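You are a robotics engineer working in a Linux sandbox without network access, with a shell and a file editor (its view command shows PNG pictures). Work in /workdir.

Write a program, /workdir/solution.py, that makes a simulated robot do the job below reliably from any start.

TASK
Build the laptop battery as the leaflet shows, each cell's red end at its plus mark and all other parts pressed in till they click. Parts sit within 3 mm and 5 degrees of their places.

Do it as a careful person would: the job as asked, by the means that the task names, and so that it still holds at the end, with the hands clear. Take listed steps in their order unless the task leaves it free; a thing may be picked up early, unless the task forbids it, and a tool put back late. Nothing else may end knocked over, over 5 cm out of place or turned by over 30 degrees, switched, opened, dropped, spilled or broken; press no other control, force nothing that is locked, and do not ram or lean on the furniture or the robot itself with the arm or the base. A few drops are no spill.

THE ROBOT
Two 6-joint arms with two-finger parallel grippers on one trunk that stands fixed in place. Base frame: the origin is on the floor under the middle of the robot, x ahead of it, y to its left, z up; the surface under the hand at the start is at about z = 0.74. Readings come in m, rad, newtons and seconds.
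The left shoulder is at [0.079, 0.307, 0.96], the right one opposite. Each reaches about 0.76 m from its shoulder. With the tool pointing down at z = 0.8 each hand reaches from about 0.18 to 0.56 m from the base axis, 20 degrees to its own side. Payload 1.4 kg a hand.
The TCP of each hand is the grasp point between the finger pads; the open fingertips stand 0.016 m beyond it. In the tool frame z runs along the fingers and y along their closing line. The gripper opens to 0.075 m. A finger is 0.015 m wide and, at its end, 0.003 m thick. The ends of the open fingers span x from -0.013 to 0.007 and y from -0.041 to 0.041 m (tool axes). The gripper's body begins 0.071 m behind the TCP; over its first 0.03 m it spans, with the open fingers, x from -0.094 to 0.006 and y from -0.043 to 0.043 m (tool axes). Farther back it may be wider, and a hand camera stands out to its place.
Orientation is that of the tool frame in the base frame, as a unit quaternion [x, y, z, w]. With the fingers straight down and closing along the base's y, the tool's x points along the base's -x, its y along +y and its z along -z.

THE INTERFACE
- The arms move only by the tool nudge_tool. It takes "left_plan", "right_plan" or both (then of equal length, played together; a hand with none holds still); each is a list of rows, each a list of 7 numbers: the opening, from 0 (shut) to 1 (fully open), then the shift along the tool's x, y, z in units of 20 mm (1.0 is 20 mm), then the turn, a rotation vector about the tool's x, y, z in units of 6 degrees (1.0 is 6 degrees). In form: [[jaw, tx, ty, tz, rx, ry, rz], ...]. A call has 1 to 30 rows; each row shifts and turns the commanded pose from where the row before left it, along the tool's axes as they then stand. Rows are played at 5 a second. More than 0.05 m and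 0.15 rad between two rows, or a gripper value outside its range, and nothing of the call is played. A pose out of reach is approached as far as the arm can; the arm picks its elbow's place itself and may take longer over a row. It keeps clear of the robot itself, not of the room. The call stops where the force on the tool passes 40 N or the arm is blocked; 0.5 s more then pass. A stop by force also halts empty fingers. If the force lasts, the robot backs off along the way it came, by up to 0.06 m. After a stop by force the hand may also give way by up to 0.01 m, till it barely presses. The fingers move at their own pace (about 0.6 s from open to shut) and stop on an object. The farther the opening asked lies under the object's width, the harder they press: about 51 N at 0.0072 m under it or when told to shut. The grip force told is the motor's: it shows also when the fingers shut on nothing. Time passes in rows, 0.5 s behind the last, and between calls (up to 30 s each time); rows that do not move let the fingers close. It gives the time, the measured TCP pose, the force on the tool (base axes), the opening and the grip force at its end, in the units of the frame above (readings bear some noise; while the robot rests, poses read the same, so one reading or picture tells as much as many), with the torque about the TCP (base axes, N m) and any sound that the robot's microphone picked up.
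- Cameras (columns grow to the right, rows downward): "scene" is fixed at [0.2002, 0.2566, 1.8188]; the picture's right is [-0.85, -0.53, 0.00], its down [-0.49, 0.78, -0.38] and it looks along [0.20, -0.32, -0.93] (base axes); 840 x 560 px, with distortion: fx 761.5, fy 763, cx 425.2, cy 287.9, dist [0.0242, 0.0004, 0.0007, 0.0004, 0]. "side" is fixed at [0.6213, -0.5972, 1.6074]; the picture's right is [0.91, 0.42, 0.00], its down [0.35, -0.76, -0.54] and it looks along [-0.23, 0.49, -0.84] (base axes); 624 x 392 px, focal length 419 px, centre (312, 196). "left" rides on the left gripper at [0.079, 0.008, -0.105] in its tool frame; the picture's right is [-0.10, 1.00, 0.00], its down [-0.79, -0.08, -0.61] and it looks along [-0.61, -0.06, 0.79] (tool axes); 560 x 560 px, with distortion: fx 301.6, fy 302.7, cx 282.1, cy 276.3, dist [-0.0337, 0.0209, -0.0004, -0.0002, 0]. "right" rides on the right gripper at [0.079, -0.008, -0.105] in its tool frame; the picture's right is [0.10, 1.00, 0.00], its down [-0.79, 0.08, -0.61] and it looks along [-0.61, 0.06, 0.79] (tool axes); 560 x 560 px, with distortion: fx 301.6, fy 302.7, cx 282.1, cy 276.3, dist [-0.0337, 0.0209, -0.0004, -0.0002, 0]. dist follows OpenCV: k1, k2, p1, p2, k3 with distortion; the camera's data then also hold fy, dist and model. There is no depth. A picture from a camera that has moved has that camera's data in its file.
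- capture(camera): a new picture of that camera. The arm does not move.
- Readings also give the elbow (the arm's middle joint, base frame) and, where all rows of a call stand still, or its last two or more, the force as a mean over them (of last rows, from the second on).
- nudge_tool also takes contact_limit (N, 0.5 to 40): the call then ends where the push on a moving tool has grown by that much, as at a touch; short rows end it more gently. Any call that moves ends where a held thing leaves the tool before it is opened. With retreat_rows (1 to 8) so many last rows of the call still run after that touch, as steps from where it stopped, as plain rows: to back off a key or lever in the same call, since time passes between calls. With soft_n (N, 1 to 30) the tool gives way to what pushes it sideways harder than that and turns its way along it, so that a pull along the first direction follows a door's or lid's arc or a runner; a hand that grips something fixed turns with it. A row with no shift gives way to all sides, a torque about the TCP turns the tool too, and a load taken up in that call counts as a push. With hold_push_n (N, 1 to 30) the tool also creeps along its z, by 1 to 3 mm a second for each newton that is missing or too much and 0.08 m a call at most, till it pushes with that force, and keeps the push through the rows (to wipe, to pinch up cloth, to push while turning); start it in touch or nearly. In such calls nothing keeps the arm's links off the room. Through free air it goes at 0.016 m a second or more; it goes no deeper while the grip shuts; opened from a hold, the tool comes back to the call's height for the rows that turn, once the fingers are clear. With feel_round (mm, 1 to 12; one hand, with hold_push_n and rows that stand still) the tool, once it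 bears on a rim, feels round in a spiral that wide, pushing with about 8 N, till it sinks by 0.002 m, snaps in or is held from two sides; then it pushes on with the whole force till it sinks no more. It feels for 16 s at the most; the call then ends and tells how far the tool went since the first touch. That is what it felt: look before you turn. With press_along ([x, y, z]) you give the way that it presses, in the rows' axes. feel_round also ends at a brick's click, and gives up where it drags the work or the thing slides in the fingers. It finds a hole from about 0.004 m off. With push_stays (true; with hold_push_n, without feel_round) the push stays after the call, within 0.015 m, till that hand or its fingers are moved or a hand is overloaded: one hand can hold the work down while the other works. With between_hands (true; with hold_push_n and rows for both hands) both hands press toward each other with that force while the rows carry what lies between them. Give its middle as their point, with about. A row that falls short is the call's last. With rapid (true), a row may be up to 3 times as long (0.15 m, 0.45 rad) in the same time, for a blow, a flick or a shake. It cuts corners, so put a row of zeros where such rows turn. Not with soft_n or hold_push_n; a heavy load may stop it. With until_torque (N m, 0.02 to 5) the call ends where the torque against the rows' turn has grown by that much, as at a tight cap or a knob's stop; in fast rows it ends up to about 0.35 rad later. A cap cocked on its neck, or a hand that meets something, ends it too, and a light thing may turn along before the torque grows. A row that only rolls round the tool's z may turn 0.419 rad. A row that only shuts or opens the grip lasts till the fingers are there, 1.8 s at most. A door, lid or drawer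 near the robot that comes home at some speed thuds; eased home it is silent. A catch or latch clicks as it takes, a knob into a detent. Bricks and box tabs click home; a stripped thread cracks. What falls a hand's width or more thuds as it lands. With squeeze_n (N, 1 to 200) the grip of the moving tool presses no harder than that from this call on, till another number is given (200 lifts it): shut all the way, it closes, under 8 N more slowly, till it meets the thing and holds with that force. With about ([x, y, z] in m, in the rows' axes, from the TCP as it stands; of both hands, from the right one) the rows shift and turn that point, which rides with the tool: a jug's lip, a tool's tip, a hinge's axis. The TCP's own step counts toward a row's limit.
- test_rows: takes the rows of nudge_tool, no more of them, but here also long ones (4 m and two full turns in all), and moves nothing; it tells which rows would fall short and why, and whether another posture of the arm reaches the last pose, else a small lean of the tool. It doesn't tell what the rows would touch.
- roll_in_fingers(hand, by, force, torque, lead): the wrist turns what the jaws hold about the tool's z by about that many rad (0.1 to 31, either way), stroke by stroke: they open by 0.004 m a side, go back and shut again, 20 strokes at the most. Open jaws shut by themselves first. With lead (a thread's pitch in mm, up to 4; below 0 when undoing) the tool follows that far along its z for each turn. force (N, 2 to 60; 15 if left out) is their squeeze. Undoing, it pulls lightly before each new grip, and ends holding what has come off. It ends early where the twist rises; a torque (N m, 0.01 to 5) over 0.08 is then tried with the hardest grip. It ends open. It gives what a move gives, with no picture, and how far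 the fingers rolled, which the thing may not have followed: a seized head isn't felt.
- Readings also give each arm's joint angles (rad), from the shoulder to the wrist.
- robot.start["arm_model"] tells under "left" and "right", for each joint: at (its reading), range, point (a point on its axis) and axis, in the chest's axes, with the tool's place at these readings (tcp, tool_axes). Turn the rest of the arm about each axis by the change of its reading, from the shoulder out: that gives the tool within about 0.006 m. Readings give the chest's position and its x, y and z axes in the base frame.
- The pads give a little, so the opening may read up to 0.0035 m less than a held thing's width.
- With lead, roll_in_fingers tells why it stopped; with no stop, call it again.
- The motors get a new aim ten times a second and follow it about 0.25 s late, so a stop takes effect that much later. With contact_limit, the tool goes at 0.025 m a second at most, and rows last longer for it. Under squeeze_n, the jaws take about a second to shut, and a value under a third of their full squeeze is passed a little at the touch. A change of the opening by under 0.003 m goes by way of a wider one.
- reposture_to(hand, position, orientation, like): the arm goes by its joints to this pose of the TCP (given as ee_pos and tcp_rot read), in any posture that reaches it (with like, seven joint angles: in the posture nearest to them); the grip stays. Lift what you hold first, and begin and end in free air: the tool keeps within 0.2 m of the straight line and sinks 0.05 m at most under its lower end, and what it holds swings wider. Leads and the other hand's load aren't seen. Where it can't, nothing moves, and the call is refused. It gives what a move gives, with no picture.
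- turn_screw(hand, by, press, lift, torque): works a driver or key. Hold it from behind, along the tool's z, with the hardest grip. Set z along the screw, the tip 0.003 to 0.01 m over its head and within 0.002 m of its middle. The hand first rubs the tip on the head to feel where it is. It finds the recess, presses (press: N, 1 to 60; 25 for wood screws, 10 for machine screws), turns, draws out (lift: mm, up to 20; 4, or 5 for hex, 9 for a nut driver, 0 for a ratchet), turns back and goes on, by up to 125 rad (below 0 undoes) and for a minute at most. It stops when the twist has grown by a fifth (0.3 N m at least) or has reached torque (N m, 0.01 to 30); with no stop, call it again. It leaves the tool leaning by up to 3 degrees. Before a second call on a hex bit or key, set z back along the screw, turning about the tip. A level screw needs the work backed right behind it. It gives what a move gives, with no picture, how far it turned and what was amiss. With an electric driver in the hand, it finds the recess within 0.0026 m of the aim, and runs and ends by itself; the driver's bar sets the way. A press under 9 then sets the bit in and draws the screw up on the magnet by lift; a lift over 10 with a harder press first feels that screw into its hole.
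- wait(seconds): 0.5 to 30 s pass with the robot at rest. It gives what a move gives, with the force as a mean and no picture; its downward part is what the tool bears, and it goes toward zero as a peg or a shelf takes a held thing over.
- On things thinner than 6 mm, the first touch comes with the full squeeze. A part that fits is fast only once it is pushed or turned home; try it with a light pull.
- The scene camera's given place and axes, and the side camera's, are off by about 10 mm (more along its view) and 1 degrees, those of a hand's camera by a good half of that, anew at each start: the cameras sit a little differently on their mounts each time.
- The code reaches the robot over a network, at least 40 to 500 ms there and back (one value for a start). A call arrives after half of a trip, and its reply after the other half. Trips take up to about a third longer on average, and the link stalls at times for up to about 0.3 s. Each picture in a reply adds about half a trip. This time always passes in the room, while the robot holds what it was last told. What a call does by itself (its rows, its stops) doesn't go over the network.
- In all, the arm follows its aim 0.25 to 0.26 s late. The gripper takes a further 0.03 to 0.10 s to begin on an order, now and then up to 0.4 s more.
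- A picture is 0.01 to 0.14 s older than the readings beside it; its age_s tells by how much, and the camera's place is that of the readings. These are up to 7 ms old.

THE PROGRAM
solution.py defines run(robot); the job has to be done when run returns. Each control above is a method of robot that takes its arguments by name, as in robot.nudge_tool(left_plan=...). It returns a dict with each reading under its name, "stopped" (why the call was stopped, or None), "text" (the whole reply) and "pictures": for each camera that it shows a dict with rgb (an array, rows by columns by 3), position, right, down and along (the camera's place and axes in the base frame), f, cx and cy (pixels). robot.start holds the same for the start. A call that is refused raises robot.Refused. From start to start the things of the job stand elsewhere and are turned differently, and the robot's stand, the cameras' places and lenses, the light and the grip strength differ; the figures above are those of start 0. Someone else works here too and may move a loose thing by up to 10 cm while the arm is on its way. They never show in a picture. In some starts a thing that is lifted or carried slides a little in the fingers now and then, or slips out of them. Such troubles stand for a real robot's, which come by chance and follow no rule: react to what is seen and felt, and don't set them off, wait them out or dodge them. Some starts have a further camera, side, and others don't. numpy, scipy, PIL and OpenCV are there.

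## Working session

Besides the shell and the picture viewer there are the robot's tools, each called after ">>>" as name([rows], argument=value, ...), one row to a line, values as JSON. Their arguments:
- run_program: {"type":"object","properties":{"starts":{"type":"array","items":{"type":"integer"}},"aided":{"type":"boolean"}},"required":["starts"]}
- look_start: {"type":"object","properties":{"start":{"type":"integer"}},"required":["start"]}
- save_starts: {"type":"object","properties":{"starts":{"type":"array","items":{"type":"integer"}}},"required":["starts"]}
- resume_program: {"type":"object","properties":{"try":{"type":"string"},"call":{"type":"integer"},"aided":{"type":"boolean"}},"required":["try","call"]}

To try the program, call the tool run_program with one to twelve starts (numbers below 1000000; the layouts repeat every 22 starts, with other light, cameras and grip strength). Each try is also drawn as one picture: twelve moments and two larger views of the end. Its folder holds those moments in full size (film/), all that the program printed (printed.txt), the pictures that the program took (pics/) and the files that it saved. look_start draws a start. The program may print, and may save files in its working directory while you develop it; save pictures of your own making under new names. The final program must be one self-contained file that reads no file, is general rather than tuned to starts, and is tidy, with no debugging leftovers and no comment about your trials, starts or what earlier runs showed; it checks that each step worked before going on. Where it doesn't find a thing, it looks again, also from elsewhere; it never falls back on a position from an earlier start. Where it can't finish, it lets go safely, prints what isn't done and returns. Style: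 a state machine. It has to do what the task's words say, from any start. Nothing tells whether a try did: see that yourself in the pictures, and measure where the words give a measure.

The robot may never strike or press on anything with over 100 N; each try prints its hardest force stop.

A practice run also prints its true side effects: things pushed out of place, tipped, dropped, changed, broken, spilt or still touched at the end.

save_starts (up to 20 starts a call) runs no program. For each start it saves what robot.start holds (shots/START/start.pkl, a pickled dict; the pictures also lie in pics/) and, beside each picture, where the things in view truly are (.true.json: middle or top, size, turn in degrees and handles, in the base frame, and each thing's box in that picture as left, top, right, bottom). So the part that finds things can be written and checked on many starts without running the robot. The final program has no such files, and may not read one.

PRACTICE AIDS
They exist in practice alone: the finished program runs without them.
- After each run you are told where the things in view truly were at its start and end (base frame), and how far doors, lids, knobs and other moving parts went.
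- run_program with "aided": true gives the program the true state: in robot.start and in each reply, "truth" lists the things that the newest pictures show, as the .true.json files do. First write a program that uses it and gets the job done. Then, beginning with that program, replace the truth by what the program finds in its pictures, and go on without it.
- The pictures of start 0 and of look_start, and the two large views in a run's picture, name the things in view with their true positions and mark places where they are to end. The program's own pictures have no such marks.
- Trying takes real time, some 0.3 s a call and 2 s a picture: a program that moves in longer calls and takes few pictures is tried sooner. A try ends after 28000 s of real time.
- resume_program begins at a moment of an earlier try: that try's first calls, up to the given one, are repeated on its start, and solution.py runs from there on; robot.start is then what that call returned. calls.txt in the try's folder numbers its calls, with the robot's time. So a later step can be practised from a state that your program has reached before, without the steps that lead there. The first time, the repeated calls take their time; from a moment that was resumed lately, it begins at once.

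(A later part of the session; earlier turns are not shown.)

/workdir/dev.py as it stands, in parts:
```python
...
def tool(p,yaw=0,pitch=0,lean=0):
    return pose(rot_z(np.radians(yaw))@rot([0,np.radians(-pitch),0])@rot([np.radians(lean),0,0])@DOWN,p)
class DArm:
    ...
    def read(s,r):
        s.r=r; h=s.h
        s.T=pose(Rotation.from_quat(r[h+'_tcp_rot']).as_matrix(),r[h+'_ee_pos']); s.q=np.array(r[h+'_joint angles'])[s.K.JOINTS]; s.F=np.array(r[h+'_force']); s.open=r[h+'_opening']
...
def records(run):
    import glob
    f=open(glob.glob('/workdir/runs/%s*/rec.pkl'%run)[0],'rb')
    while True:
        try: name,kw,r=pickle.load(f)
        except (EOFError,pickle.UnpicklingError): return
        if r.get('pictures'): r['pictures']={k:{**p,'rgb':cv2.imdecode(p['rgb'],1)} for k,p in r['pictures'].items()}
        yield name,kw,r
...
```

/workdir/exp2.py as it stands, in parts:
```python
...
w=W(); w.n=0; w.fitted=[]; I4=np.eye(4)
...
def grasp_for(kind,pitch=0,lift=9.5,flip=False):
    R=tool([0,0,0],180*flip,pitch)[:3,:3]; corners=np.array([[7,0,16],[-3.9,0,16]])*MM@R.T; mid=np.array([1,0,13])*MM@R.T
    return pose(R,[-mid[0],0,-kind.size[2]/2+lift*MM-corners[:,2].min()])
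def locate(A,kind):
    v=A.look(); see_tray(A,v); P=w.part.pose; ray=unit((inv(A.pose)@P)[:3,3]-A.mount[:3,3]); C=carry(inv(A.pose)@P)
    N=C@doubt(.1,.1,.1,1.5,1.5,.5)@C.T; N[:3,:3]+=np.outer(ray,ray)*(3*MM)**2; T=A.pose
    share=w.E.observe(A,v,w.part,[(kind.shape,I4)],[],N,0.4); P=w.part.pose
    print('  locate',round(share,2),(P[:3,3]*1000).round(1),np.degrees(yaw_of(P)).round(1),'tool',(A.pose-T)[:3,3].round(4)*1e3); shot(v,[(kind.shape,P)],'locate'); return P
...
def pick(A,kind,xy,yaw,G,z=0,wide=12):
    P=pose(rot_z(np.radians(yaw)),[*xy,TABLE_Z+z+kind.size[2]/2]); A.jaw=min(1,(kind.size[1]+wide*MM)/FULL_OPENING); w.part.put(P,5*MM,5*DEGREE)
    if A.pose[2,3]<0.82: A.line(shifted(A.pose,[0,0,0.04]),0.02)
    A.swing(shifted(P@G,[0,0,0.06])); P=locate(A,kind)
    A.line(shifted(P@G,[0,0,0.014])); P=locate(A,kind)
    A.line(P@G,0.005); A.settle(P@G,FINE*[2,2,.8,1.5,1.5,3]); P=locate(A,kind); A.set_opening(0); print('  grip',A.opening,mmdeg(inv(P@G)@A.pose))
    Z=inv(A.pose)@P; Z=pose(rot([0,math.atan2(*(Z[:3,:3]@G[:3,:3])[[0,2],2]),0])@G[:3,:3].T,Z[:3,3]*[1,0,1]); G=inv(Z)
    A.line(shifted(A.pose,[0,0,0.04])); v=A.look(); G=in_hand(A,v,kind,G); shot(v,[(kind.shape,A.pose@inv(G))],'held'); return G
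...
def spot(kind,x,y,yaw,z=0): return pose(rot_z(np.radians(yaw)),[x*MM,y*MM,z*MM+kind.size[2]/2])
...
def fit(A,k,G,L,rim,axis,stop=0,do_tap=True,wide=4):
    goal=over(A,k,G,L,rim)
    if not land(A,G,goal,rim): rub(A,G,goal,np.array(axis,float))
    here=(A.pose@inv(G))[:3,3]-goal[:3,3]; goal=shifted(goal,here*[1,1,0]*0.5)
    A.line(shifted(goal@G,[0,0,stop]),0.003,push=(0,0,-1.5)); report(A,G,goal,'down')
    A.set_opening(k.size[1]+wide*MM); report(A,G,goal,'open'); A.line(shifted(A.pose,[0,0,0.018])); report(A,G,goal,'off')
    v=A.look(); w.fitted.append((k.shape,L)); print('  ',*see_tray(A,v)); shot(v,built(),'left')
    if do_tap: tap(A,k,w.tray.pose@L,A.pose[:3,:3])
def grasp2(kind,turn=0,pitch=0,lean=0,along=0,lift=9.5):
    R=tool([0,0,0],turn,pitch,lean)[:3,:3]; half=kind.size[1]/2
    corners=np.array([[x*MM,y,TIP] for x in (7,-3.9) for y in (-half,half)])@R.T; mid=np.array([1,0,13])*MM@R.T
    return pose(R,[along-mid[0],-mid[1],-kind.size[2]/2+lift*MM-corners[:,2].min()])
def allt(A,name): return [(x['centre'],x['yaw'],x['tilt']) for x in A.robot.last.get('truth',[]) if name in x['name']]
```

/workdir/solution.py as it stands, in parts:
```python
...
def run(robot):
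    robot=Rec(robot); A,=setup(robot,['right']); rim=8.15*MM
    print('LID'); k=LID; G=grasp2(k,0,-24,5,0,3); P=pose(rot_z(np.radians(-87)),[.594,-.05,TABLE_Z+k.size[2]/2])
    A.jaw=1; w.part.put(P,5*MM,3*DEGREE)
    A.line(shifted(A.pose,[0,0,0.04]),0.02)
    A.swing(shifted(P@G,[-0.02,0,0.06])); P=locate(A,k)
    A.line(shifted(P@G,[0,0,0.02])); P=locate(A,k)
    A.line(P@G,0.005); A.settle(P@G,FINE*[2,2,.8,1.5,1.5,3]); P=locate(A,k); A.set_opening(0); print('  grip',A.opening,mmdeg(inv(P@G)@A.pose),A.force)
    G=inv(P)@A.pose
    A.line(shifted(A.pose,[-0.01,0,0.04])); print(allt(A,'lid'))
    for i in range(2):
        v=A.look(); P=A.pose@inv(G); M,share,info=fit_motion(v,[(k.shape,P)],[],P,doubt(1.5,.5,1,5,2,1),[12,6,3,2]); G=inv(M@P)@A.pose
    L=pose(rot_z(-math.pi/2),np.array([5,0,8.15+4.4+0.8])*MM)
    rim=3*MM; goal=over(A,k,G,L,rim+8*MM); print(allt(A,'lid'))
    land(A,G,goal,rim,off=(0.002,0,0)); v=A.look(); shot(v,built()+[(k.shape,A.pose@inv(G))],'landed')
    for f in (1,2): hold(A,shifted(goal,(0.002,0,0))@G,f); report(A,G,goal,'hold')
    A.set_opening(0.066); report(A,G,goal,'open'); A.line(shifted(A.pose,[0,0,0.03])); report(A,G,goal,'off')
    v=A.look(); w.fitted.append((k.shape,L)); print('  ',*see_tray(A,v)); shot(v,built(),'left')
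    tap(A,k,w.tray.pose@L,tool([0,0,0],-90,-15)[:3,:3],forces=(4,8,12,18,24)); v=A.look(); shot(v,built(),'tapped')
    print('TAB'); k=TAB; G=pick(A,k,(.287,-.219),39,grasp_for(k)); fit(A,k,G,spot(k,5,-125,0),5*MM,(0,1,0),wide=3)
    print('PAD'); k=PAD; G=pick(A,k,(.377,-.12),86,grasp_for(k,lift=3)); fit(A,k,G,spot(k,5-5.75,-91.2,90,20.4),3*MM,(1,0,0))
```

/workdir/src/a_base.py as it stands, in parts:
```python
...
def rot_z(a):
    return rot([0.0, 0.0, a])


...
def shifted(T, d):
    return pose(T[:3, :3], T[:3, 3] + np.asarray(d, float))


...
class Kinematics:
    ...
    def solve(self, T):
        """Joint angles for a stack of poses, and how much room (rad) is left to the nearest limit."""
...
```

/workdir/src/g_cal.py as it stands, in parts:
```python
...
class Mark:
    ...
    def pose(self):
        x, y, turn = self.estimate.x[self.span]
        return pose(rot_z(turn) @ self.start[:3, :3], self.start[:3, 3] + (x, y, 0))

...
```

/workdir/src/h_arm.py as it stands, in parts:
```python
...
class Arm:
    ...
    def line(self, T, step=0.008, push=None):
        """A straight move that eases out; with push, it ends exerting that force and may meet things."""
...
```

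>>> run_program(starts=[0], aided=true)

```text
start 0: the program ran to its end; ended at 163 s after 119 calls; force stops 0; side effects: none; picture: runs/017_start0/film.png
truly, at the start (base frame, m): green cell middle [0.304, 0.064, 0.749], turned 171.0 degrees; green cell middle [0.314, -0.044, 0.749], turned -85.0 degrees; green cell middle [0.434, 0.125, 0.753], turned -90.0 degrees; green cell middle [0.476, 0.125, 0.753], turned -90.0 degrees; green cell middle [0.518, 0.125, 0.753], turned -90.0 degrees; green cell middle [0.683, 0.191, 0.749], turned 89.0 degrees; orange contact plate middle [0.373, -0.202, 0.749], turned 42.0 degrees; orange contact plate middle [0.392, -0.037, 0.749], turned 162.0 degrees; orange contact plate middle [0.542, -0.192, 0.749], turned 68.0 degrees; orange contact plate middle [0.317, -0.175, 0.749], turned 106.0 degrees; green protection board middle [0.506, -0.289, 0.748], turned 63.0 degrees; white connector block middle [0.528, -0.008, 0.749], turned -97.0 degrees; blue charge gauge middle [0.392, -0.277, 0.748], turned -4.0 degrees; yellow heat sensor middle [0.507, 0.188, 0.748], turned -55.0 degrees; black battery lid middle [0.594, -0.05, 0.749], turned -87.0 degrees; red locking tab middle [0.287, -0.219, 0.748], turned 129.0 degrees
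truly, at the end (base frame, m): green cell middle [0.304, 0.064, 0.749], turned 171.0 degrees; green cell middle [0.314, -0.044, 0.749], turned -85.0 degrees; green cell middle [0.434, 0.125, 0.753], turned -90.0 degrees; green cell middle [0.476, 0.125, 0.753], turned -90.0 degrees; green cell middle [0.518, 0.125, 0.753], turned -90.0 degrees; green cell middle [0.683, 0.191, 0.749], turned 89.0 degrees; orange contact plate middle [0.373, -0.202, 0.749], turned 42.0 degrees; orange contact plate middle [0.392, -0.037, 0.749], turned 162.0 degrees; orange contact plate middle [0.542, -0.192, 0.749], turned 68.0 degrees; orange contact plate middle [0.317, -0.175, 0.749], turned 106.0 degrees; green protection board middle [0.506, -0.289, 0.748], turned 63.0 degrees; white connector block middle [0.528, -0.008, 0.749], turned -97.0 degrees; blue charge gauge middle [0.392, -0.277, 0.748], turned -4.0 degrees; yellow heat sensor middle [0.507, 0.188, 0.748], turned -55.0 degrees; black battery lid middle [0.632, -0.056, 0.749], turned -84.0 degrees; red locking tab middle [0.46, -0.226, 0.757], turned 90.0 degrees
09  0.01]
  in hand 0.86 [-0.22  0.02  0.    0.   -0.    0.01]
   tray 0.40 jig 0.92 [-0.38  0.55 -0.32 -0.14 -0.06  0.07] [ 0.77  0.72 -0.21]
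   tray 0.32 jig 0.87 [ 0.43  0.2  -0.06 -0.05  0.08  0.03] [ 0.77  0.73 -0.21]
   settled [-0.3 -0.3  6.  -0.   0.1  0. ] [ 1.7 -0.2 -1.2]  ([0.46, -0.226, 0.764], 90.0, 0)
   landed [ 0.2  0.4  2.5  0.  -0.2  0. ] [0.3 0.2 0.4]  ([0.46, -0.225, 0.761], 90.0, 0)
   down [-0.1  0.  -1.  -0.   0.  -0. ] [-1.9 -1.6  0.7] ['snap'] ([0.46, -0.225, 0.757], 90.0, 0)
   open [-0.1 -1.1 -1.5 -0.3  0.   0. ] [-1.7  0.   1. ]  ([0.46, -0.226, 0.757], 90.0, 0)
   off [-0.2 -1.2 15.2 -0.3 -0.   0. ] [-0.5  0.2 -0.8]  ([0.46, -0.226, 0.757], 90.0, 0)
   tray 0.31 jig 0.88 [-0.06 -0.75  0.16  0.07 -0.01  0.08] [ 0.77  0.72 -0.21]
   tap 4 [ 0.1  0.2 -0.1 -0.   0.   0. ] [-0.5 -0.2  1.9]  ([0.46, -0.226, 0.757], 90.0, 0)
   tap 8 [ 0.5  0.1 -0.6 -0.  -0.1  0.1] [2.8 1.7 6.6]  ([0.46, -0.226, 0.757], 90.0, 0)
   tap 12 [ 0.1  0.2 -1.   0.1  0.  -0. ] [ 1.4 -0.1  8.8]  ([0.46, -0.226, 0.757], 90.0, 0)
   tap 4 [-0.4  0.4 -0.6  0.1  0.  -0. ] [2.6 0.9 2.2]  ([0.46, -0.226, 0.757], 90.0, 0)
   tap 0 [-0.2  0.4 -0.2  0.1 -0.  -0. ] [-0.2 -0.3  0.4]  ([0.46, -0.226, 0.757], 90.0, 0)
   up [ 0.6 -0.  18.6 -0.1  0.1 -0. ] [ 0.8 -0.3 -1.4]  ([0.46, -0.226, 0.757], 90.0, 0)
PAD
  locate 0.91 [ 381.7 -115.7  744. ] 87.2 tool [-0.  -0.1 -0.1]
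  locate 0.84 [ 379.  -116.3  744. ] 87.8 tool [0.6 0.8 0.2]
  locate 0.86 [ 378.2 -116.7  744. ] 88.1 tool [0.3 0.3 0. ]
  grip 0.0099 [-1.27 -1.86  0.36  0.28 -0.02  0.28]
  in hand 0.5 [ 1.15 -0.32  0.01  0.   -0.    0.05]
   tray 0.51 jig 0.89 [-0.04  0.42  0.94 -0.16 -0.13  0.07] [ 0.35 -0.45  0.16]
   tray 0.50 jig 0.91 [ 0.26 -0.39  0.24  0.04 -0.14  0.05] [-0.01 -0.45  0.15]
   settled [ 0.1  0.1  4.1 -0.1 -0.1  0. ] [0.4 0.4 1.3] 
   landed [-0.6  1.4 -3.5  0.3  0.1  0. ] [-1.4 -0.6  0. ] 
   down [-0.9  1.3 -2.2  0.4  0.2  0. ] [ 1.   1.2 -1.1] 
   open [-1.   1.6 -2.2  0.5  0.2  0. ] [ 1.4 -0.8  0. ] 
   off [-1.1  0.9 15.3  0.6  0.4  0. ] [-0.8 -0.1 -1.5] 
   tray 0.43 jig 0.91 [-0.16  0.45  0.46 -0.12  0.02 -0.05] [-0.09 -0.37  0.17]
   tap 4 [-0.2  2.1 -3.5  0.6 -0.   0.1] [ 1.   0.1 -0.3] 
   tap 8 [ 1.4  3.5 -4.9  0.8 -0.6 -0. ] [-0.3  0.1  0.6] 
   tap 12 [  2.1  10.8 -14.8   2.5  -1.   -0.1] [-0.4  0.2  0.5] 
   tap 4 [  0.1   7.1 -11.7   1.8  -0.2  -0.1] [-0.7 -0.6 -1.7] 
   tap 0 [ 0.5  0.4  0.2 -0.  -0.2  0.2] [-0.9 -0.3 -1.3] 
   up [ 0.8  0.2 19.8  0.1 -0.2  0.1] [ 0.1  0.7 -1.3]
```

```bash
cd /workdir && sed -n '7,60p' runs/017_start0/printed.txt | cut -c1-150;  ls runs/017_start0/o* | tr '\n' ' ' | sed 's/runs.017_start0.//g'
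```

```text
LID
  locate 0.84 [590.8 -49.3 747.2] -86.7 tool [ 0.  0. -0.]
  locate 0.2 [590.8 -49.3 747.2] -86.7 tool [0. 0. 0.]
  locate 0.19 [590.8 -49.4 747.2] -86.7 tool [0. 0. 0.]
  grip 0.0 [ 8.32  8.21 -5.79 -1.98  2.34 -0.93] [-0.3  0.2  0.8]
[([0.632, -0.056, 0.749], -84.0, 0)]
   tray 0.00 jig 0.86 [ 0.01 -0.38  0.16  0.06 -0.05 -0.11] [ 0.06 -0.07 -0.02]
   tray 0.00 jig 0.86 [-0.62  0.25  0.08 -0.05 -0.17  0.1 ] [ 0.06 -0.07 -0.02]
[([0.632, -0.056, 0.749], -84.0, 0)]
   settled [-0.   1.8  4.2 -0.  -0.6  0.1] [ 0.5 -0.6  0.2] 
   landed [-0.9  1.2 -1.5 -0.  -0.   0.1] [-0.8  0.1  0.7] 
   hold [ 0.2  1.5 -0.8 -0.2 -0.2  0. ] [-1.6  0.4 -0.5] 
   hold [ 1.5  0.7 -1.9 -0.2 -0.3 -0. ] [ 1.1  0.9 -0.4] 
   open [ 1.6  0.4 -2.2 -0.3 -0.3 -0. ] [ 1.4  0.  -0.4] 
   off [ 1.2  1.2 27.4 -0.1 -0.3 -0. ] [ 1.2 -0.1 -1.9] 
   tray 0.28 jig 0.87 [-0.61 -0.12  0.28  0.02 -0.01  0.04] [ 0.07 -0.07 -0.02]
   tap 4 [ 3.6 -2.6 -4.3 -0.5 -1.2 -0. ] [-0.6 -0.4  0.2] 
   tap 8 [  8.7  -4.1 -10.3  -0.7  -2.8  -0.1] [0.  0.2 1.1] 
   tap 12 [  9.5  -5.  -11.2  -0.9  -2.9  -0.2] [ 0.4 -0.2  6.3] 
   tap 18 [ 10.4  -6.  -12.9  -1.1  -3.2  -0.2] [-0.8  1.9 10.8] 
   tap 24 [ 10.9  -6.6 -14.1  -1.3  -3.4  -0.2] [ 2.   1.3 16.7] 
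   tap 4 [  6.4  -6.1 -10.3  -1.2  -1.9  -0.1] [ 1.2 -0.6 -0.7] 
   tap 0 [ 1.3 -0.2 -2.2 -0.1 -0.5  0.1] [ 0.5 -0.7 -0.9] 
   up [ 0.5 -0.7 19.1 -0.2 -0.2 -0.1] [-0.1 -0.3 -1.9] 
TAB
  locate 0.99 [ 285.6 -216.4  748. ] 39.0 tool [ 0.1 -0.  -0.2]
  locate 0.93 [ 285.4 -216.4  748. ] 39.1 tool [ 0.2  0.  -0.2]
  locate 0.91 [ 285.5 -216.5  748. ] 39.2 tool [ 0.2  0.  -0.2]
  grip 0.013 [-0.53  0.21 -0.05 -0.2  -0.09  0.01]
  in hand 0.86 [-0.22  0.02  0.    0.   -0.    0.01]
   tray 0.40 jig 0.92 [-0.38  0.55 -0.32 -0.14 -0.06  0.07] [ 0.77  0.72 -0.21]
   tray 0.32 jig 0.87 [ 0.43  0.2  -0.06 -0.05  0.08  0.03] [ 0.77  0.73 -0.21]
   settled [-0.3 -0.3  6.  -0.   0.1  0. ] [ 1.7 -0.2 -1.2]  ([0.46, -0.226, 0.764], 90.0, 0)
   landed [ 0.2  0.4  2.5  0.  -0.2  0. ] [0.3 0.2 0.4]  ([0.46, -0.225, 0.761], 90.0, 0)
   down [-0.1  0.  -1.  -0.   0.  -0. ] [-1.9 -1.6  0.7] ['snap'] ([0.46, -0.225, 0.757], 90.0, 0)
   open [-0.1 -1.1 -1.5 -0.3  0.   0. ] [-1.7  0.   1. ]  ([0.46, -0.226, 0.757], 90.0, 0)
   off [-0.2 -1.2 15.2 -0.3 -0.   0. ] [-0.5  0.2 -0.8]  ([0.46, -0.226, 0.757], 90.0, 0)
   tray 0.31 jig 0.88 [-0.06 -0.75  0.16  0.07 -0.01  0.08] [ 0.77  0.72 -0.21]
   tap 4 [ 0.1  0.2 -0.1 -0.   0.   0. ] [-0.5 -0.2  1.9]  ([0.46, -0.226, 0.757], 90.0, 0)
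   tap 8 [ 0.5  0.1 -0.6 -0.  -0.1  0.1] [2.8 1.7 6.6]  ([0.46, -0.226, 0.757], 90.0, 0)
   tap 12 [ 0.1  0.2 -1.   0.1  0.  -0. ] [ 1.4 -0.1  8.8]  ([0.46, -0.226, 0.757], 90.0, 0)
   tap 4 [-0.4  0.4 -0.6  0.1  0.  -0. ] [2.6 0.9 2.2]  ([0.46, -0.226, 0.757], 90.0, 0)
   tap 0 [-0.2  0.4 -0.2  0.1 -0.  -0. ] [-0.2 -0.3  0.4]  ([0.46, -0.226, 0.757], 90.0, 0)
   up [ 0.6 -0.  18.6 -0.1  0.1 -0. ] [ 0.8 -0.3 -1.4]  ([0.46, -0.226, 0.757], 90.0, 0)
PAD
  locate 0.91 [ 381.7 -115.7  744. ] 87.2 tool [-0.  -0.1 -0.1]
  locate 0.84 [ 379.  -116.3  744. ] 87.8 tool [0.6 0.8 0.2]
  locate 0.86 [ 378.2 -116.7  744. ] 88.1 tool [0.3 0.3 0. ]
  grip 0.0099 [-1.27 -1.86  0.36  0.28 -0.02  0.28]
  in hand 0.5 [ 1.15 -0.32  0.01  0.   -0.    0.05]
   tray 0.51 jig 0.89 [-0.04  0.42  0.94 -0.16 -0.13  0.07] [ 0.35 -0.45  0.16]
   tray 0.50 jig 0.91 [ 0.26 -0.39  0.24  0.04 -0.14  0.05] [-0.01 -0.45  0.15]
   settled [ 0.1  0.1  4.1 -0.1 -0.1  0. ] [0.4 0.4 1.3] 
   landed [-0.6  1.4 -3.5  0.3  0.1  0. ] [-1.4 -0.6  0. ] 
o001_locate.png o002_locate.png o003_locate.png o004_over.png o005_landed.png o006_left.png o007_tapped.png o008_locate.png o009_locate.png o010_locate.png o011_held.png o012_over.png o013_left.png o014_locate.png o015_locate.png o016_locate.png o017_held.png o018_over.png o019_left.png 
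```

```bash
cd /workdir && python3 - <<'EOF'
s=open('solution.py').read()
s=s.replace("""    A.line(shifted(P@G,[0,0,0.02])); P=locate(A,k)
""","""    A.line(shifted(P@G,[0,0,0.02])); P=locate(A,k); c,yaw,_=allt(A,'lid')[0]
    if np.linalg.norm(np.array(c[:2])-P[:2,3])>0.01:
        print('moved',c); P=pose(rot_z(np.radians(yaw)),[c[0]-.003,c[1],P[2,3]]); w.part.put(P,4*MM,2*DEGREE); G=grasp2(k,0,-36,5,0.058,3); print(A.kin.solve(P@G)[1]); A.line(shifted(P@G,[0,0,0.02])); P=locate(A,k); P=locate(A,k)
""").replace("    print('TAB'); k=TAB; G=pick(A,k,(.287,-.219),39,grasp_for(k)); fit(A,k,G,spot(k,5,-125,0),5*MM,(0,1,0),wide=3)\n","").replace("tool([0,0,0],-90,-15)","tool([0,0,0],0,15)")
s+="    print('TAB'); k=TAB; G=pick(A,k,(.287,-.219),39,grasp_for(k)); fit(A,k,G,spot(k,5,-125,0),5*MM,(0,1,0),wide=3)\n"
open('solution.py','w').write(s)
EOF
```

```text
(no output)
```

>>> run_program(starts=[0], aided=true)

```text
start 0: the program ran to its end; ended at 185 s after 135 calls; force stops 0; side effects: none; picture: runs/018_start0/film.png
truly, at the start (base frame, m): green cell middle [0.304, 0.064, 0.749], turned 171.0 degrees; green cell middle [0.314, -0.044, 0.749], turned -85.0 degrees; green cell middle [0.434, 0.125, 0.753], turned -90.0 degrees; green cell middle [0.476, 0.125, 0.753], turned -90.0 degrees; green cell middle [0.518, 0.125, 0.753], turned -90.0 degrees; green cell middle [0.683, 0.191, 0.749], turned 89.0 degrees; orange contact plate middle [0.373, -0.202, 0.749], turned 42.0 degrees; orange contact plate middle [0.392, -0.037, 0.749], turned 162.0 degrees; orange contact plate middle [0.542, -0.192, 0.749], turned 68.0 degrees; orange contact plate middle [0.317, -0.175, 0.749], turned 106.0 degrees; green protection board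 middle [0.506, -0.289, 0.748], turned 63.0 degrees; white connector block middle [0.528, -0.008, 0.749], turned -97.0 degrees; blue charge gauge middle [0.392, -0.277, 0.748], turned -4.0 degrees; yellow heat sensor middle [0.507, 0.188, 0.748], turned -55.0 degrees; black battery lid middle [0.594, -0.05, 0.749], turned -87.0 degrees; red locking tab middle [0.287, -0.219, 0.748], turned 129.0 degrees
truly, at the end (base frame, m): green cell middle [0.304, 0.064, 0.749], turned 171.0 degrees; green cell middle [0.314, -0.044, 0.749], turned -85.0 degrees; green cell middle [0.434, 0.125, 0.753], turned -90.0 degrees; green cell middle [0.476, 0.125, 0.753], turned -90.0 degrees; green cell middle [0.518, 0.125, 0.753], turned -90.0 degrees; green cell middle [0.683, 0.191, 0.749], turned 89.0 degrees; orange contact plate middle [0.373, -0.202, 0.749], turned 42.0 degrees; orange contact plate middle [0.392, -0.037, 0.749], turned 162.0 degrees; orange contact plate middle [0.542, -0.192, 0.749], turned 68.0 degrees; orange contact plate middle [0.317, -0.175, 0.749], turned 106.0 degrees; green protection board middle [0.506, -0.289, 0.748], turned 63.0 degrees; white connector block middle [0.528, -0.008, 0.749], turned -97.0 degrees; blue charge gauge middle [0.392, -0.277, 0.748], turned -4.0 degrees; yellow heat sensor middle [0.507, 0.188, 0.748], turned -55.0 degrees; black battery lid middle [0.461, -0.101, 0.765], turned -90.0 degrees; red locking tab middle [0.461, -0.226, 0.757], turned 89.0 degrees
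.1] [-2.   1.  11.3] 
   tap 4 [ 0.7  1.9  0.2  0.1 -0.1  0.1] [1.5 2.2 2.8] 
   tap 0 [-0.3  1.1  1.2  0.1  0.3  0. ] [-1.2 -1.7  0.1] 
   up [ 0.8  0.1 20.2 -0.1  0.1  0.1] [ 0.  -0.1 -1. ] 
TAB
  locate 0.99 [ 286.7 -217.5  748. ] 39.4 tool [ 0. -0. -0.]
  locate 0.99 [ 286.7 -217.5  748. ] 39.4 tool [-0.1  0.   0.1]
  locate 0.91 [ 286.8 -217.6  748. ] 39.4 tool [-0.  0.  0.]
  grip 0.0127 [-0.56  0.01  0.34  0.26 -0.14  0.32]
  in hand 0.85 [ 0.53 -0.24 -0.01 -0.01 -0.01  0.02]
   tray 0.64 jig 0.90 [ 0.76 -0.33  1.96  0.06  0.07  0.11] [ 0.43 -0.02  0.12]
   tray 0.67 jig 0.86 [ 0.78  0.28  0.27 -0.1   0.1  -0.04] [ 0.64 -0.05  0.07]
   settled [-1.   0.1  6.  -0.1  0.   0.1] [-2.4 -0.9 -0.1]  ([0.461, -0.225, 0.762], 90.0, 0)
   landed [ 0.9  1.1  4.   0.1 -0.3  0.2] [-1.7  0.5  3.8]  ([0.464, -0.225, 0.761], 90.0, 1)
   rub -0.6 [ 0.6  0.7  3.7 -0.  -0.2  0.1] [-1.5  0.4  3.9]  ([0.464, -0.225, 0.761], 90.0, 1)
   rub -1.0 [ 0.8 -0.6  3.8  0.2 -0.2  0.1] [-1.   0.1  3.6]  ([0.464, -0.225, 0.761], 90.0, 1)
   rub -1.4 [ 1.  -1.   3.5  0.  -0.2  0.1] [0.5 0.6 5.1]  ([0.464, -0.226, 0.761], 90.0, 1)
   rub -1.8 [ 1.2 -2.9  3.9  0.  -0.2 -0.2] [0.7 0.8 3.5]  ([0.464, -0.228, 0.761], 90.0, 1)
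   rub -2.2 [ 1.5 -3.8  4.1  0.  -0.2 -0. ] [2.3 2.4 1.4]  ([0.464, -0.229, 0.761], 90.0, 1)
   rub 1.4 [ 1.1 -2.1  3.8  0.4 -0.1 -0.4] [-0.6 -0.8  3.2]  ([0.464, -0.228, 0.761], 90.0, 1)
   rub 1.8 [ 0.7 -0.1  3.6 -0.  -0.2  0.2] [-0.8 -1.2  3.9]  ([0.463, -0.227, 0.761], 90.0, 1)
   rub 2.2 [ 0.6  3.4  3.8  0.2 -0.2  0.2] [-0.4 -2.7  3. ]  ([0.463, -0.223, 0.761], 90.0, 1)
   down [ 0.4  1.3  3.7  0.  -0.2  0.2] [0.7 0.6 4.3]  ([0.463, -0.223, 0.761], 90.0, 1)
   open [ 0.1 -1.6  4.4 -0.3 -0.1  0.2] [-0.7 -0.8 -0.5]  ([0.461, -0.227, 0.759], 90.0, 9)
   off [ 0.5 -2.2 22.2 -0.4 -0.3  0.2] [-0.6  0.1 -1.2]  ([0.461, -0.226, 0.758], 89.0, 0)
   tray 0.59 jig 0.86 [-0.47 -1.14 -0.37  0.16 -0.16  0.15] [0.38 0.31 0.12]
   tap 4 [ 0.5  0.2 -1.4  0.  -0.1  0. ] [0.9 0.7 1.1] ['snap'] ([0.461, -0.226, 0.757], 89.0, 0)
   tap 8 [-0.   0.1 -2.2 -0.  -0.  -0. ] [0.  0.4 2.4]  ([0.461, -0.226, 0.757], 89.0, 0)
   tap 12 [ 0.2 -0.3 -2.7 -0.1 -0.   0. ] [-1.4  0.5  5.8]  ([0.461, -0.226, 0.757], 89.0, 0)
   tap 4 [-0.5  0.6 -1.2  0.2  0.2  0. ] [-1.1  1.1  0.3]  ([0.461, -0.226, 0.757], 89.0, 0)
   tap 0 [-0.8 -0.5 -0.7 -0.2  0.2 -0.2] [-0.4 -0.1 -0.7]  ([0.461, -0.226, 0.757], 89.0, 0)
   up [-1.1  0.3 19.8  0.2  0.   0. ] [ 0.3  0.3 -1.5]  ([0.461, -0.226, 0.757], 89.0, 0)
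```

```bash
cd /workdir && sed -n '7,42p' runs/018_start0/printed.txt | cut -c1-150;  ls runs/018_start0/o* | tr '\n' ' ' | sed 's/runs.018_start0.//g'
```

```text
LID
  locate 0.83 [590.8 -49.5 747.2] -86.7 tool [ 0.  0. -0.]
  locate 0.77 [590.5 -49.3 747.2] -86.7 tool [ 0.1 -0.   0.1]
  locate 0.77 [590.2 -49.3 747.2] -86.7 tool [ 0.3 -0.1  0.4]
  grip 0.0559 [-1.36  1.05  0.17  0.02  0.14  0.18] [-0.2 -1.1  1.1]
[([0.581, -0.051, 0.783], -87.0, 1)]
   tray 0.00 jig 1.00 [-0.07  0.04 -0.   -0.01 -0.01  0.03] [ 0.05 -0.05 -0.03]
   tray 0.00 jig 0.98 [ 0.    0.03 -0.01 -0.01  0.    0.  ] [ 0.05 -0.05 -0.03]
[([0.459, -0.102, 0.78], -90.0, 1)]
   settled [ 0.3  1.5  5.1  0.  -0.1  0. ] [-0.4 -0.4  0.2]  ([0.46, -0.101, 0.768], -90.0, 1)
   landed [-0.4  2.8  2.3  0.3  0.1  0.1] [-1.6 -1.5  1.9]  ([0.461, -0.1, 0.766], -90.0, 1)
   hold [-0.4  2.5  2.1  0.2  0.1  0.1] [-3.   0.1  3.5]  ([0.461, -0.1, 0.766], -90.0, 1)
   hold [-0.6  2.6  1.7  0.1  0.2  0.1] [-1.7 -0.6  4.3]  ([0.461, -0.1, 0.766], -90.0, 1)
   open [ 0.8  1.2 -3.  -0.4 -0.4 -0. ] [-1.2  0.   1.9]  ([0.461, -0.1, 0.765], -90.0, 0)
   off [ 0.5  1.8 27.2 -0.5 -0.4 -0.1] [ 0.  -0.4 -1.6]  ([0.461, -0.1, 0.765], -90.0, 0)
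   tray 0.95 jig 0.95 [-1.47  0.01  1.09  0.31 -0.29  0.16] [ 0.7  -0.07  0.08]
   tap 4 [-0.2  0.6  1.6  0.   0.1 -0.1] [-2.  -1.2  5.3]  ([0.461, -0.1, 0.765], -90.0, 0)
   tap 8 [ 0.   0.2  0.7 -0.1 -0.  -0. ] [-0.6  0.  10.5]  ([0.461, -0.1, 0.765], -90.0, 0)
   tap 12 [-0.4 -0.3  0.8 -0.1 -0.1  0.1] [ 1.5  0.8 10.6]  ([0.461, -0.1, 0.765], -90.0, 0)
   tap 18 [-0.3 -1.1 -0.8 -0.2 -0.1  0.1] [ 0.7  0.3 18. ]  ([0.461, -0.1, 0.765], -90.0, 0)
   tap 24 [ 0.4 -2.8 -2.4 -0.4 -0.1  0.1] [ 0.8  1.6 20.8]  ([0.461, -0.1, 0.765], -90.0, 0)
   tap 4 [-0.9  0.3  2.4 -0.2  0.   0.1] [-0.4  0.4  2.2]  ([0.461, -0.1, 0.765], -90.0, 0)
   tap 0 [-0.9  0.6  2.9 -0.1  0.   0. ] [0.2 2.  0.7]  ([0.461, -0.1, 0.765], -90.0, 0)
   up [-0.4  0.3 19.2  0.1  0.1  0. ] [-0.5 -0.4 -1.2] ['snap'] ([0.461, -0.1, 0.765], -90.0, 0)
PAD
  locate 0.94 [ 378.2 -122.1  744. ] 87.5 tool [-0.  0.  0.]
  locate 0.93 [ 378.5 -122.5  744. ] 87.5 tool [-0.   0.   0.1]
  locate 0.88 [ 378.7 -122.7  744. ] 87.9 tool [-0.   0.   0.1]
  grip 0.0099 [-0.82 -0.15  0.22  0.41  0.29  0.38]
  in hand 0.65 [ 0.53 -0.33 -0.   -0.    0.    0.06]
   tray 0.78 jig 0.94 [-0.51  1.42 -0.61 -0.26  0.07  0.09] [ 0.77  0.13 -0.09]
   tray 0.78 jig 0.97 [ 0.41  0.04 -0.35 -0.02  0.13  0.06] [ 0.81  0.1  -0.09]
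   settled [0.2 0.4 6.  0.  0.1 0. ] [-1.7 -0.9  1.9] 
   landed [ 0.1 -0.1  5.3 -0.1  0.  -0.1] [ 0.8 -0.6  2.5] 
   rub -0.6 [-0.7  1.   4.7 -0.1  0.  -0.1] [ 1.1 -0.3  1.2] 
   rub -1.0 [-0.8  1.3  4.4 -0.2 -0.  -0.1] [1.9 0.2 3.3] 
o001_locate.png o002_locate.png o003_locate.png o004_over.png o005_landed.png o006_left.png o007_tapped.png o008_locate.png o009_locate.png o010_locate.png o011_held.png o012_over.png o013_left.png o014_locate.png o015_locate.png o016_locate.png o017_held.png o018_over.png o019_left.png 
```

```bash
cd /workdir && sed -n '43,66p' runs/018_start0/printed.txt | cut -c1-150; python3 - <<'EOF'
import cv2,numpy as np,glob
fs=sorted(glob.glob('/workdir/runs/018_start0/o*.png'))
ims=[cv2.imread(fs[i-1])[150:950,250:950] for i in (11,12,13,18,19,7)]
ims=[cv2.resize(i,(630,720),interpolation=cv2.INTER_AREA) for i in ims]
cv2.imwrite('/workdir/v/a.png',np.vstack([np.hstack(ims[:3]),np.hstack(ims[3:])]))
EOF
```

```text
   rub -1.4 [-1.   2.8  4.4  0.   0.1 -0.3] [2.5 1.  3.9] 
   rub -1.8 [-1.1  3.4  4.5 -0.   0.  -0. ] [ 2.3 -0.1  3.1] 
   rub 1.0 [-0.9 -0.1  4.1 -0.3  0.3  0.2] [-1.4 -2.2  0.9] ['snap']
   rub 1.4 [-0.7 -1.4  4.3 -0.1  0.3  0.2] [-3.1 -1.2  1.5] 
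   rub 1.8 [-1.2 -2.   4.7  0.4  0.4  0.2] [-2.5 -0.5  3. ] 
   rub 2.2 [-1.5 -2.1  4.9  0.3  0.4  0.2] [ 0.6  0.5 -0.1] 
   rub 2.6 [-1.4 -2.2  4.4  0.2  0.4  0.2] [-1.5 -0.1  1.8] 
   rub 3.0 [-1.4 -2.4  4.3  0.2  0.4  0.2] [-4.9 -0.2  0.9] 
   rub 3.4 [-1.4 -2.5  4.4  0.2  0.4  0.2] [-4.5  0.2  0.7] 
   rub 3.8 [-1.3 -2.7  4.1  0.2  0.3  0.2] [-5.9 -0.7  3.4] 
   down [-1.  -0.5  4.   0.3  0.3  0.1] [0.  0.6 4.4] 
   open [-0.2 -1.8  3.  -0.   0.1  0.1] [0.5 0.5 0.6] 
   off [ 0.2 -3.1 21.2 -0.   0.   0.1] [ 0.2  1.6 -0.9] 
   tray 0.85 jig 0.90 [-0.52  0.04  0.24 -0.11 -0.05 -0.04] [ 0.6   0.19 -0.04]
   tap 4 [ 1.   1.4  0.6  0.2 -0.1  0.2] [-2.5  0.   5. ] 
   tap 8 [ 1.2  1.7 -0.3  0.3 -0.1  0.2] [-2.9 -0.8  8.9] 
   tap 12 [ 1.5  1.6 -0.9  0.5 -0.2  0.1] [-2.   1.  11.3] 
   tap 4 [ 0.7  1.9  0.2  0.1 -0.1  0.1] [1.5 2.2 2.8] 
   tap 0 [-0.3  1.1  1.2  0.1  0.3  0. ] [-1.2 -1.7  0.1] 
   up [ 0.8  0.1 20.2 -0.1  0.1  0.1] [ 0.  -0.1 -1. ] 
TAB
  locate 0.99 [ 286.7 -217.5  748. ] 39.4 tool [ 0. -0. -0.]
  locate 0.99 [ 286.7 -217.5  748. ] 39.4 tool [-0.1  0.   0.1]
  locate 0.91 [ 286.8 -217.6  748. ] 39.4 tool [-0.  0.  0.]
```

View /workdir/v/a.png

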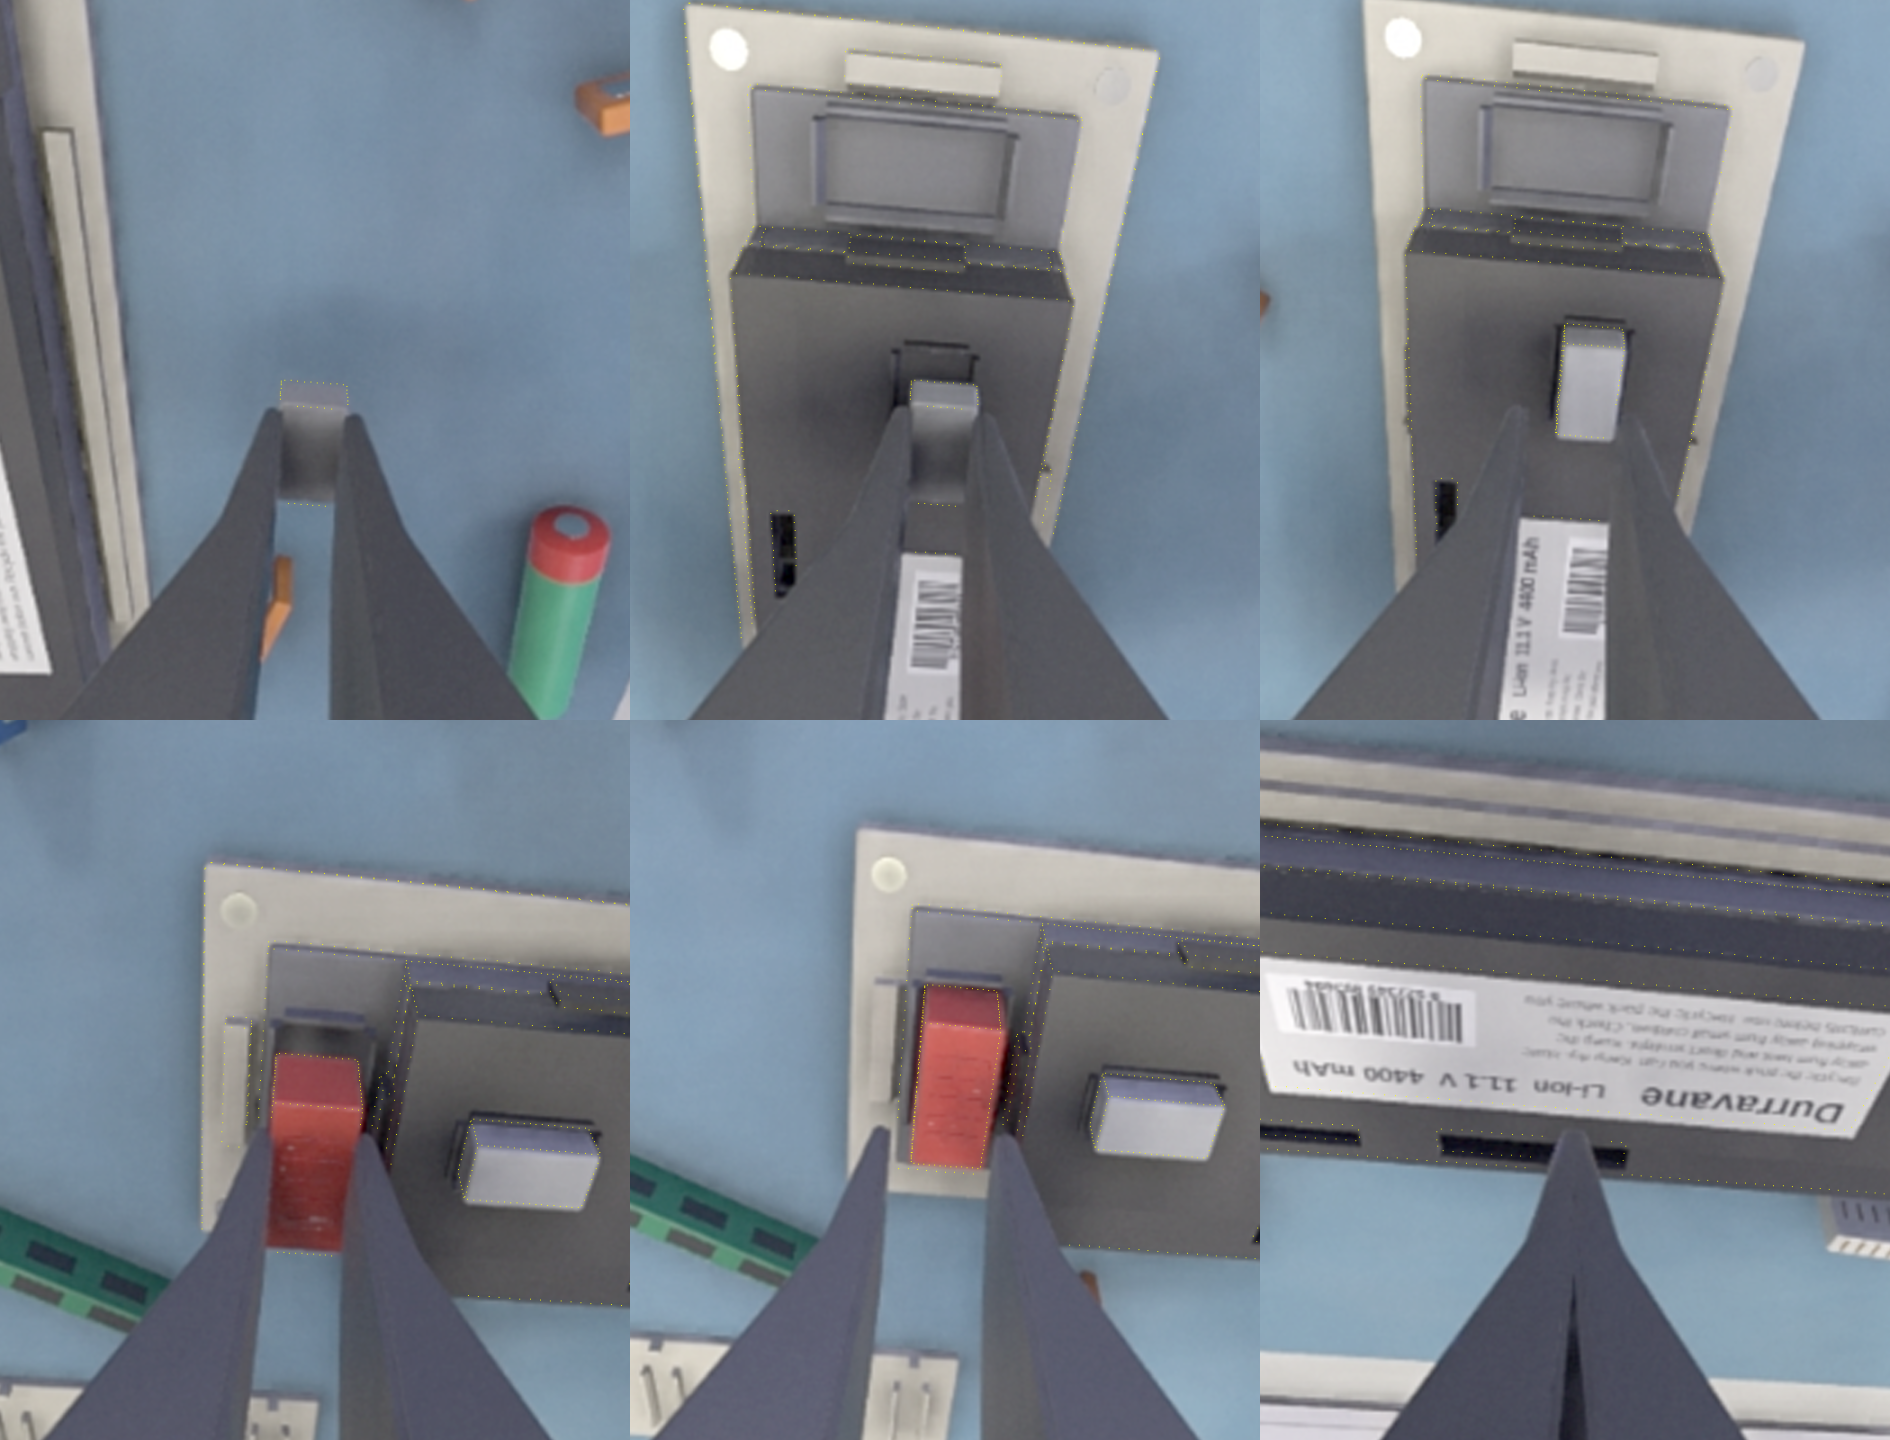

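```bash
cd /workdir && python3 - <<'EOF'
exec(open('dev.py').read())
for i,(n,kw,r) in enumerate(records('018')):
    if 36<=i<=50: print(i,n,len(kw.get('right_plan',[])),r.get('clock'),r.get('heard'),r.get('right_force'),r.get('right_ee_pos'))
    if r.get('heard') and i<60: print(r['text'][:1500]); print([k for k in r])
EOF
```

```text
36 capture 0 None None None None
37 nudge_tool 25 63.9 None [1.3, 0.0, -0.2] [0.4581, -0.0957, 0.7961]
38 nudge_tool 2 65.5 None [0.6, 0.9, -0.1] [0.458, -0.0955, 0.7962]
39 nudge_tool 6 67.3 None [-2.6, -0.3, 2.6] [0.4575, -0.0963, 0.789]
40 nudge_tool 3 68.5 None [-2.0, -1.2, 5.3] [0.4574, -0.0963, 0.7885]
41 nudge_tool 3 69.7 None [-0.6, 0.0, 10.5] [0.457, -0.0965, 0.7876]
42 nudge_tool 3 70.8 None [1.5, 0.8, 10.6] [0.4566, -0.096, 0.7879]
43 nudge_tool 3 72.0 None [0.7, 0.3, 18.0] [0.4567, -0.0976, 0.7859]
44 nudge_tool 3 73.2 None [0.8, 1.6, 20.8] [0.4555, -0.0992, 0.7844]
45 nudge_tool 4 74.6 None [-0.4, 0.4, 2.2] [0.4584, -0.098, 0.7894]
46 nudge_tool 3 75.8 None [0.2, 2.0, 0.7] [0.4588, -0.0978, 0.7902]
47 nudge_tool 5 77.3 snap [-0.5, -0.4, -1.2] [0.4587, -0.0985, 0.8067]
clock: 77.3
left_ee_pos: [0.2991, 0.403, 0.957]
left_tcp_rot: [-0.001, 1.0, 0.003, -0.003]
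left_force: [0.8, 0.7, -0.3]
left_moment: [0.03, 0.01, -0.01]
left_opening: 0.0749
left_gripper_force: 0.1
left_joint angles: [-0.344, 0.117, 0.0, 1.794, 1.234, 1.58, -0.342]
left_elbow: [0.108, 0.3169, 1.2219]
right_ee_pos: [0.4587, -0.0985, 0.8067]
right_tcp_rot: [0.01, 0.991, 0.008, 0.133]
right_force: [-0.5, -0.4, -1.2]
right_moment: [0.04, -0.01, -0.02]
right_opening: 0.0
right_gripper_force: 40.2
right_joint angles: [0.463, 0.733, 0.0, 1.51, 0.653, 1.677, 0.469]
right_elbow: [0.2362, -0.212, 1.156]
right joints allow a turn about the tool's z of: [1.571, -2.618]
chest position: [-0.0001, -0.0001, 0.96]
chest axes: [[1.0, 0.0, 0.0], [0.0, 1.0, 0.0], [0.0, 0.0, 1.0]]
heard: snap
['stopped', 'text', 'clock', 'left_ee_pos', 'left_tcp_rot', 'left_force', 'left_moment', 'left_opening', 'left_gripper_force', 'left_joint angles', 'left_elbow', 'right_ee_pos', 'right_tcp_rot', 'right_force', 'right_moment', 'right_opening', 'right_gripper_force', 'right_joint angles', 'right_elbow', "right joints allow a turn about the tool's z of", 'chest position', 'chest axes', 'heard', 'truth', 'pictures']
48 capture 0 None None None None
49 nudge_tool 5 79.1 None [0.8, 0.7, -1.0] [0.4612, -0.0984, 0.8476]
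50 nudge_tool 17 83.1 None [0.6, 0.8, -0.9] [0.3789, -0.1176, 0.8216]
```

```bash
cd /workdir && sed -n '36,41p' runs/018_start0/calls.txt | cut -c1-120 && cat > solution.py <<'EOF'
import numpy as np
def run(robot):
    def go(d,n=2):
        s,c=np.sin(np.radians(15)),np.cos(np.radians(15))
        r=robot.nudge_tool(right_plan=[[0,s*d/20/n,0,c*d/20/n,0,0,0]]*n+[[0]*7]); print(d,r['clock'],r['right_ee_pos'][2],r['right_force'][2],r.get('heard',''),end=' | ')
    def wait():
        r=robot.wait(seconds=3); print('w',r['right_force'][2],r.get('heard',''),end=' | ')
    go(6)
    for d in (5,8,12,16,22,30):
        go(d); wait(); wait(); go(-d-6); wait(); go(6); print()
EOF
```

```text
36 58.0 s capture
37 63.9 s nudge_tool
38 65.5 s nudge_tool
39 67.3 s nudge_tool
40 68.5 s nudge_tool
41 69.7 s nudge_tool
```

>>> resume_program(try="018_start0", call=38, aided=true)

```text
start 0: the program ran to its end; ended at 152 s after 37 calls; force stops 0; side effects: none; picture: runs/019_start0/film.png
truly, at the start (base frame, m): green cell middle [0.304, 0.064, 0.749], turned 171.0 degrees; green cell middle [0.314, -0.044, 0.749], turned -85.0 degrees; green cell middle [0.434, 0.125, 0.753], turned -90.0 degrees; green cell middle [0.476, 0.125, 0.753], turned -90.0 degrees; green cell middle [0.518, 0.125, 0.753], turned -90.0 degrees; green cell middle [0.683, 0.191, 0.749], turned 89.0 degrees; orange contact plate middle [0.373, -0.202, 0.749], turned 42.0 degrees; orange contact plate middle [0.392, -0.037, 0.749], turned 162.0 degrees; orange contact plate middle [0.542, -0.192, 0.749], turned 68.0 degrees; orange contact plate middle [0.317, -0.175, 0.749], turned 106.0 degrees; green protection board middle [0.506, -0.289, 0.748], turned 63.0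 degrees; white connector block middle [0.528, -0.008, 0.749], turned -97.0 degrees; blue charge gauge middle [0.392, -0.277, 0.748], turned -4.0 degrees; yellow heat sensor middle [0.507, 0.188, 0.748], turned -55.0 degrees; black battery lid middle [0.594, -0.05, 0.749], turned -87.0 degrees; red locking tab middle [0.287, -0.219, 0.748], turned 129.0 degrees
truly, at the end (base frame, m): green cell middle [0.304, 0.064, 0.749], turned 171.0 degrees; green cell middle [0.314, -0.044, 0.749], turned -85.0 degrees; green cell middle [0.434, 0.125, 0.753], turned -90.0 degrees; green cell middle [0.476, 0.125, 0.753], turned -90.0 degrees; green cell middle [0.518, 0.125, 0.753], turned -90.0 degrees; green cell middle [0.683, 0.191, 0.749], turned 89.0 degrees; orange contact plate middle [0.373, -0.202, 0.749], turned 42.0 degrees; orange contact plate middle [0.392, -0.037, 0.749], turned 162.0 degrees; orange contact plate middle [0.542, -0.192, 0.749], turned 68.0 degrees; orange contact plate middle [0.317, -0.175, 0.749], turned 106.0 degrees; green protection board middle [0.506, -0.289, 0.748], turned 63.0 degrees; white connector block middle [0.528, -0.008, 0.749], turned -97.0 degrees; blue charge gauge middle [0.392, -0.277, 0.748], turned -4.0 degrees; yellow heat sensor middle [0.507, 0.188, 0.748], turned -55.0 degrees; black battery lid middle [0.459, -0.101, 0.765], turned -90.0 degrees; red locking tab middle [0.287, -0.219, 0.748], turned 129.0 degrees
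6 66.7 0.7957 -0.2  | 5 67.8 0.7946 0.2  | w -0.2  | w 0.6  | -11 76.1 0.7947 -0.7  | w -0.2  | 6 80.9 0.7945 -0.2  | 
8 82.0 0.7939 0.0  | w 0.5  | w 0.2  | -14 90.3 0.794 -1.1  | w -1.2  | 6 95.1 0.7944 -0.3  | 
12 96.2 0.7919 0.8  | w 0.4  | w 0.7  | -18 104.5 0.7926 -1.3  | w -0.7  | 6 109.3 0.7926 -0.7  | 
16 110.4 0.7905 1.3  | w 0.8  | w 0.6  | -22 118.7 0.7907 -1.2  | w -0.4  | 6 123.5 0.7908 -0.7  | 
22 124.6 0.7891 3.8  | w 4.6  | w 4.7  | -28 132.9 0.7917 -0.9  | w -1.0  | 6 137.6 0.7917 -0.3  | 
30 138.8 0.7885 6.6  | w 8.6  | w 9.0  | -36 147.1 0.7906 -0.3 snap | w -0.4  | 6 151.8 0.7925 0.1  |
```

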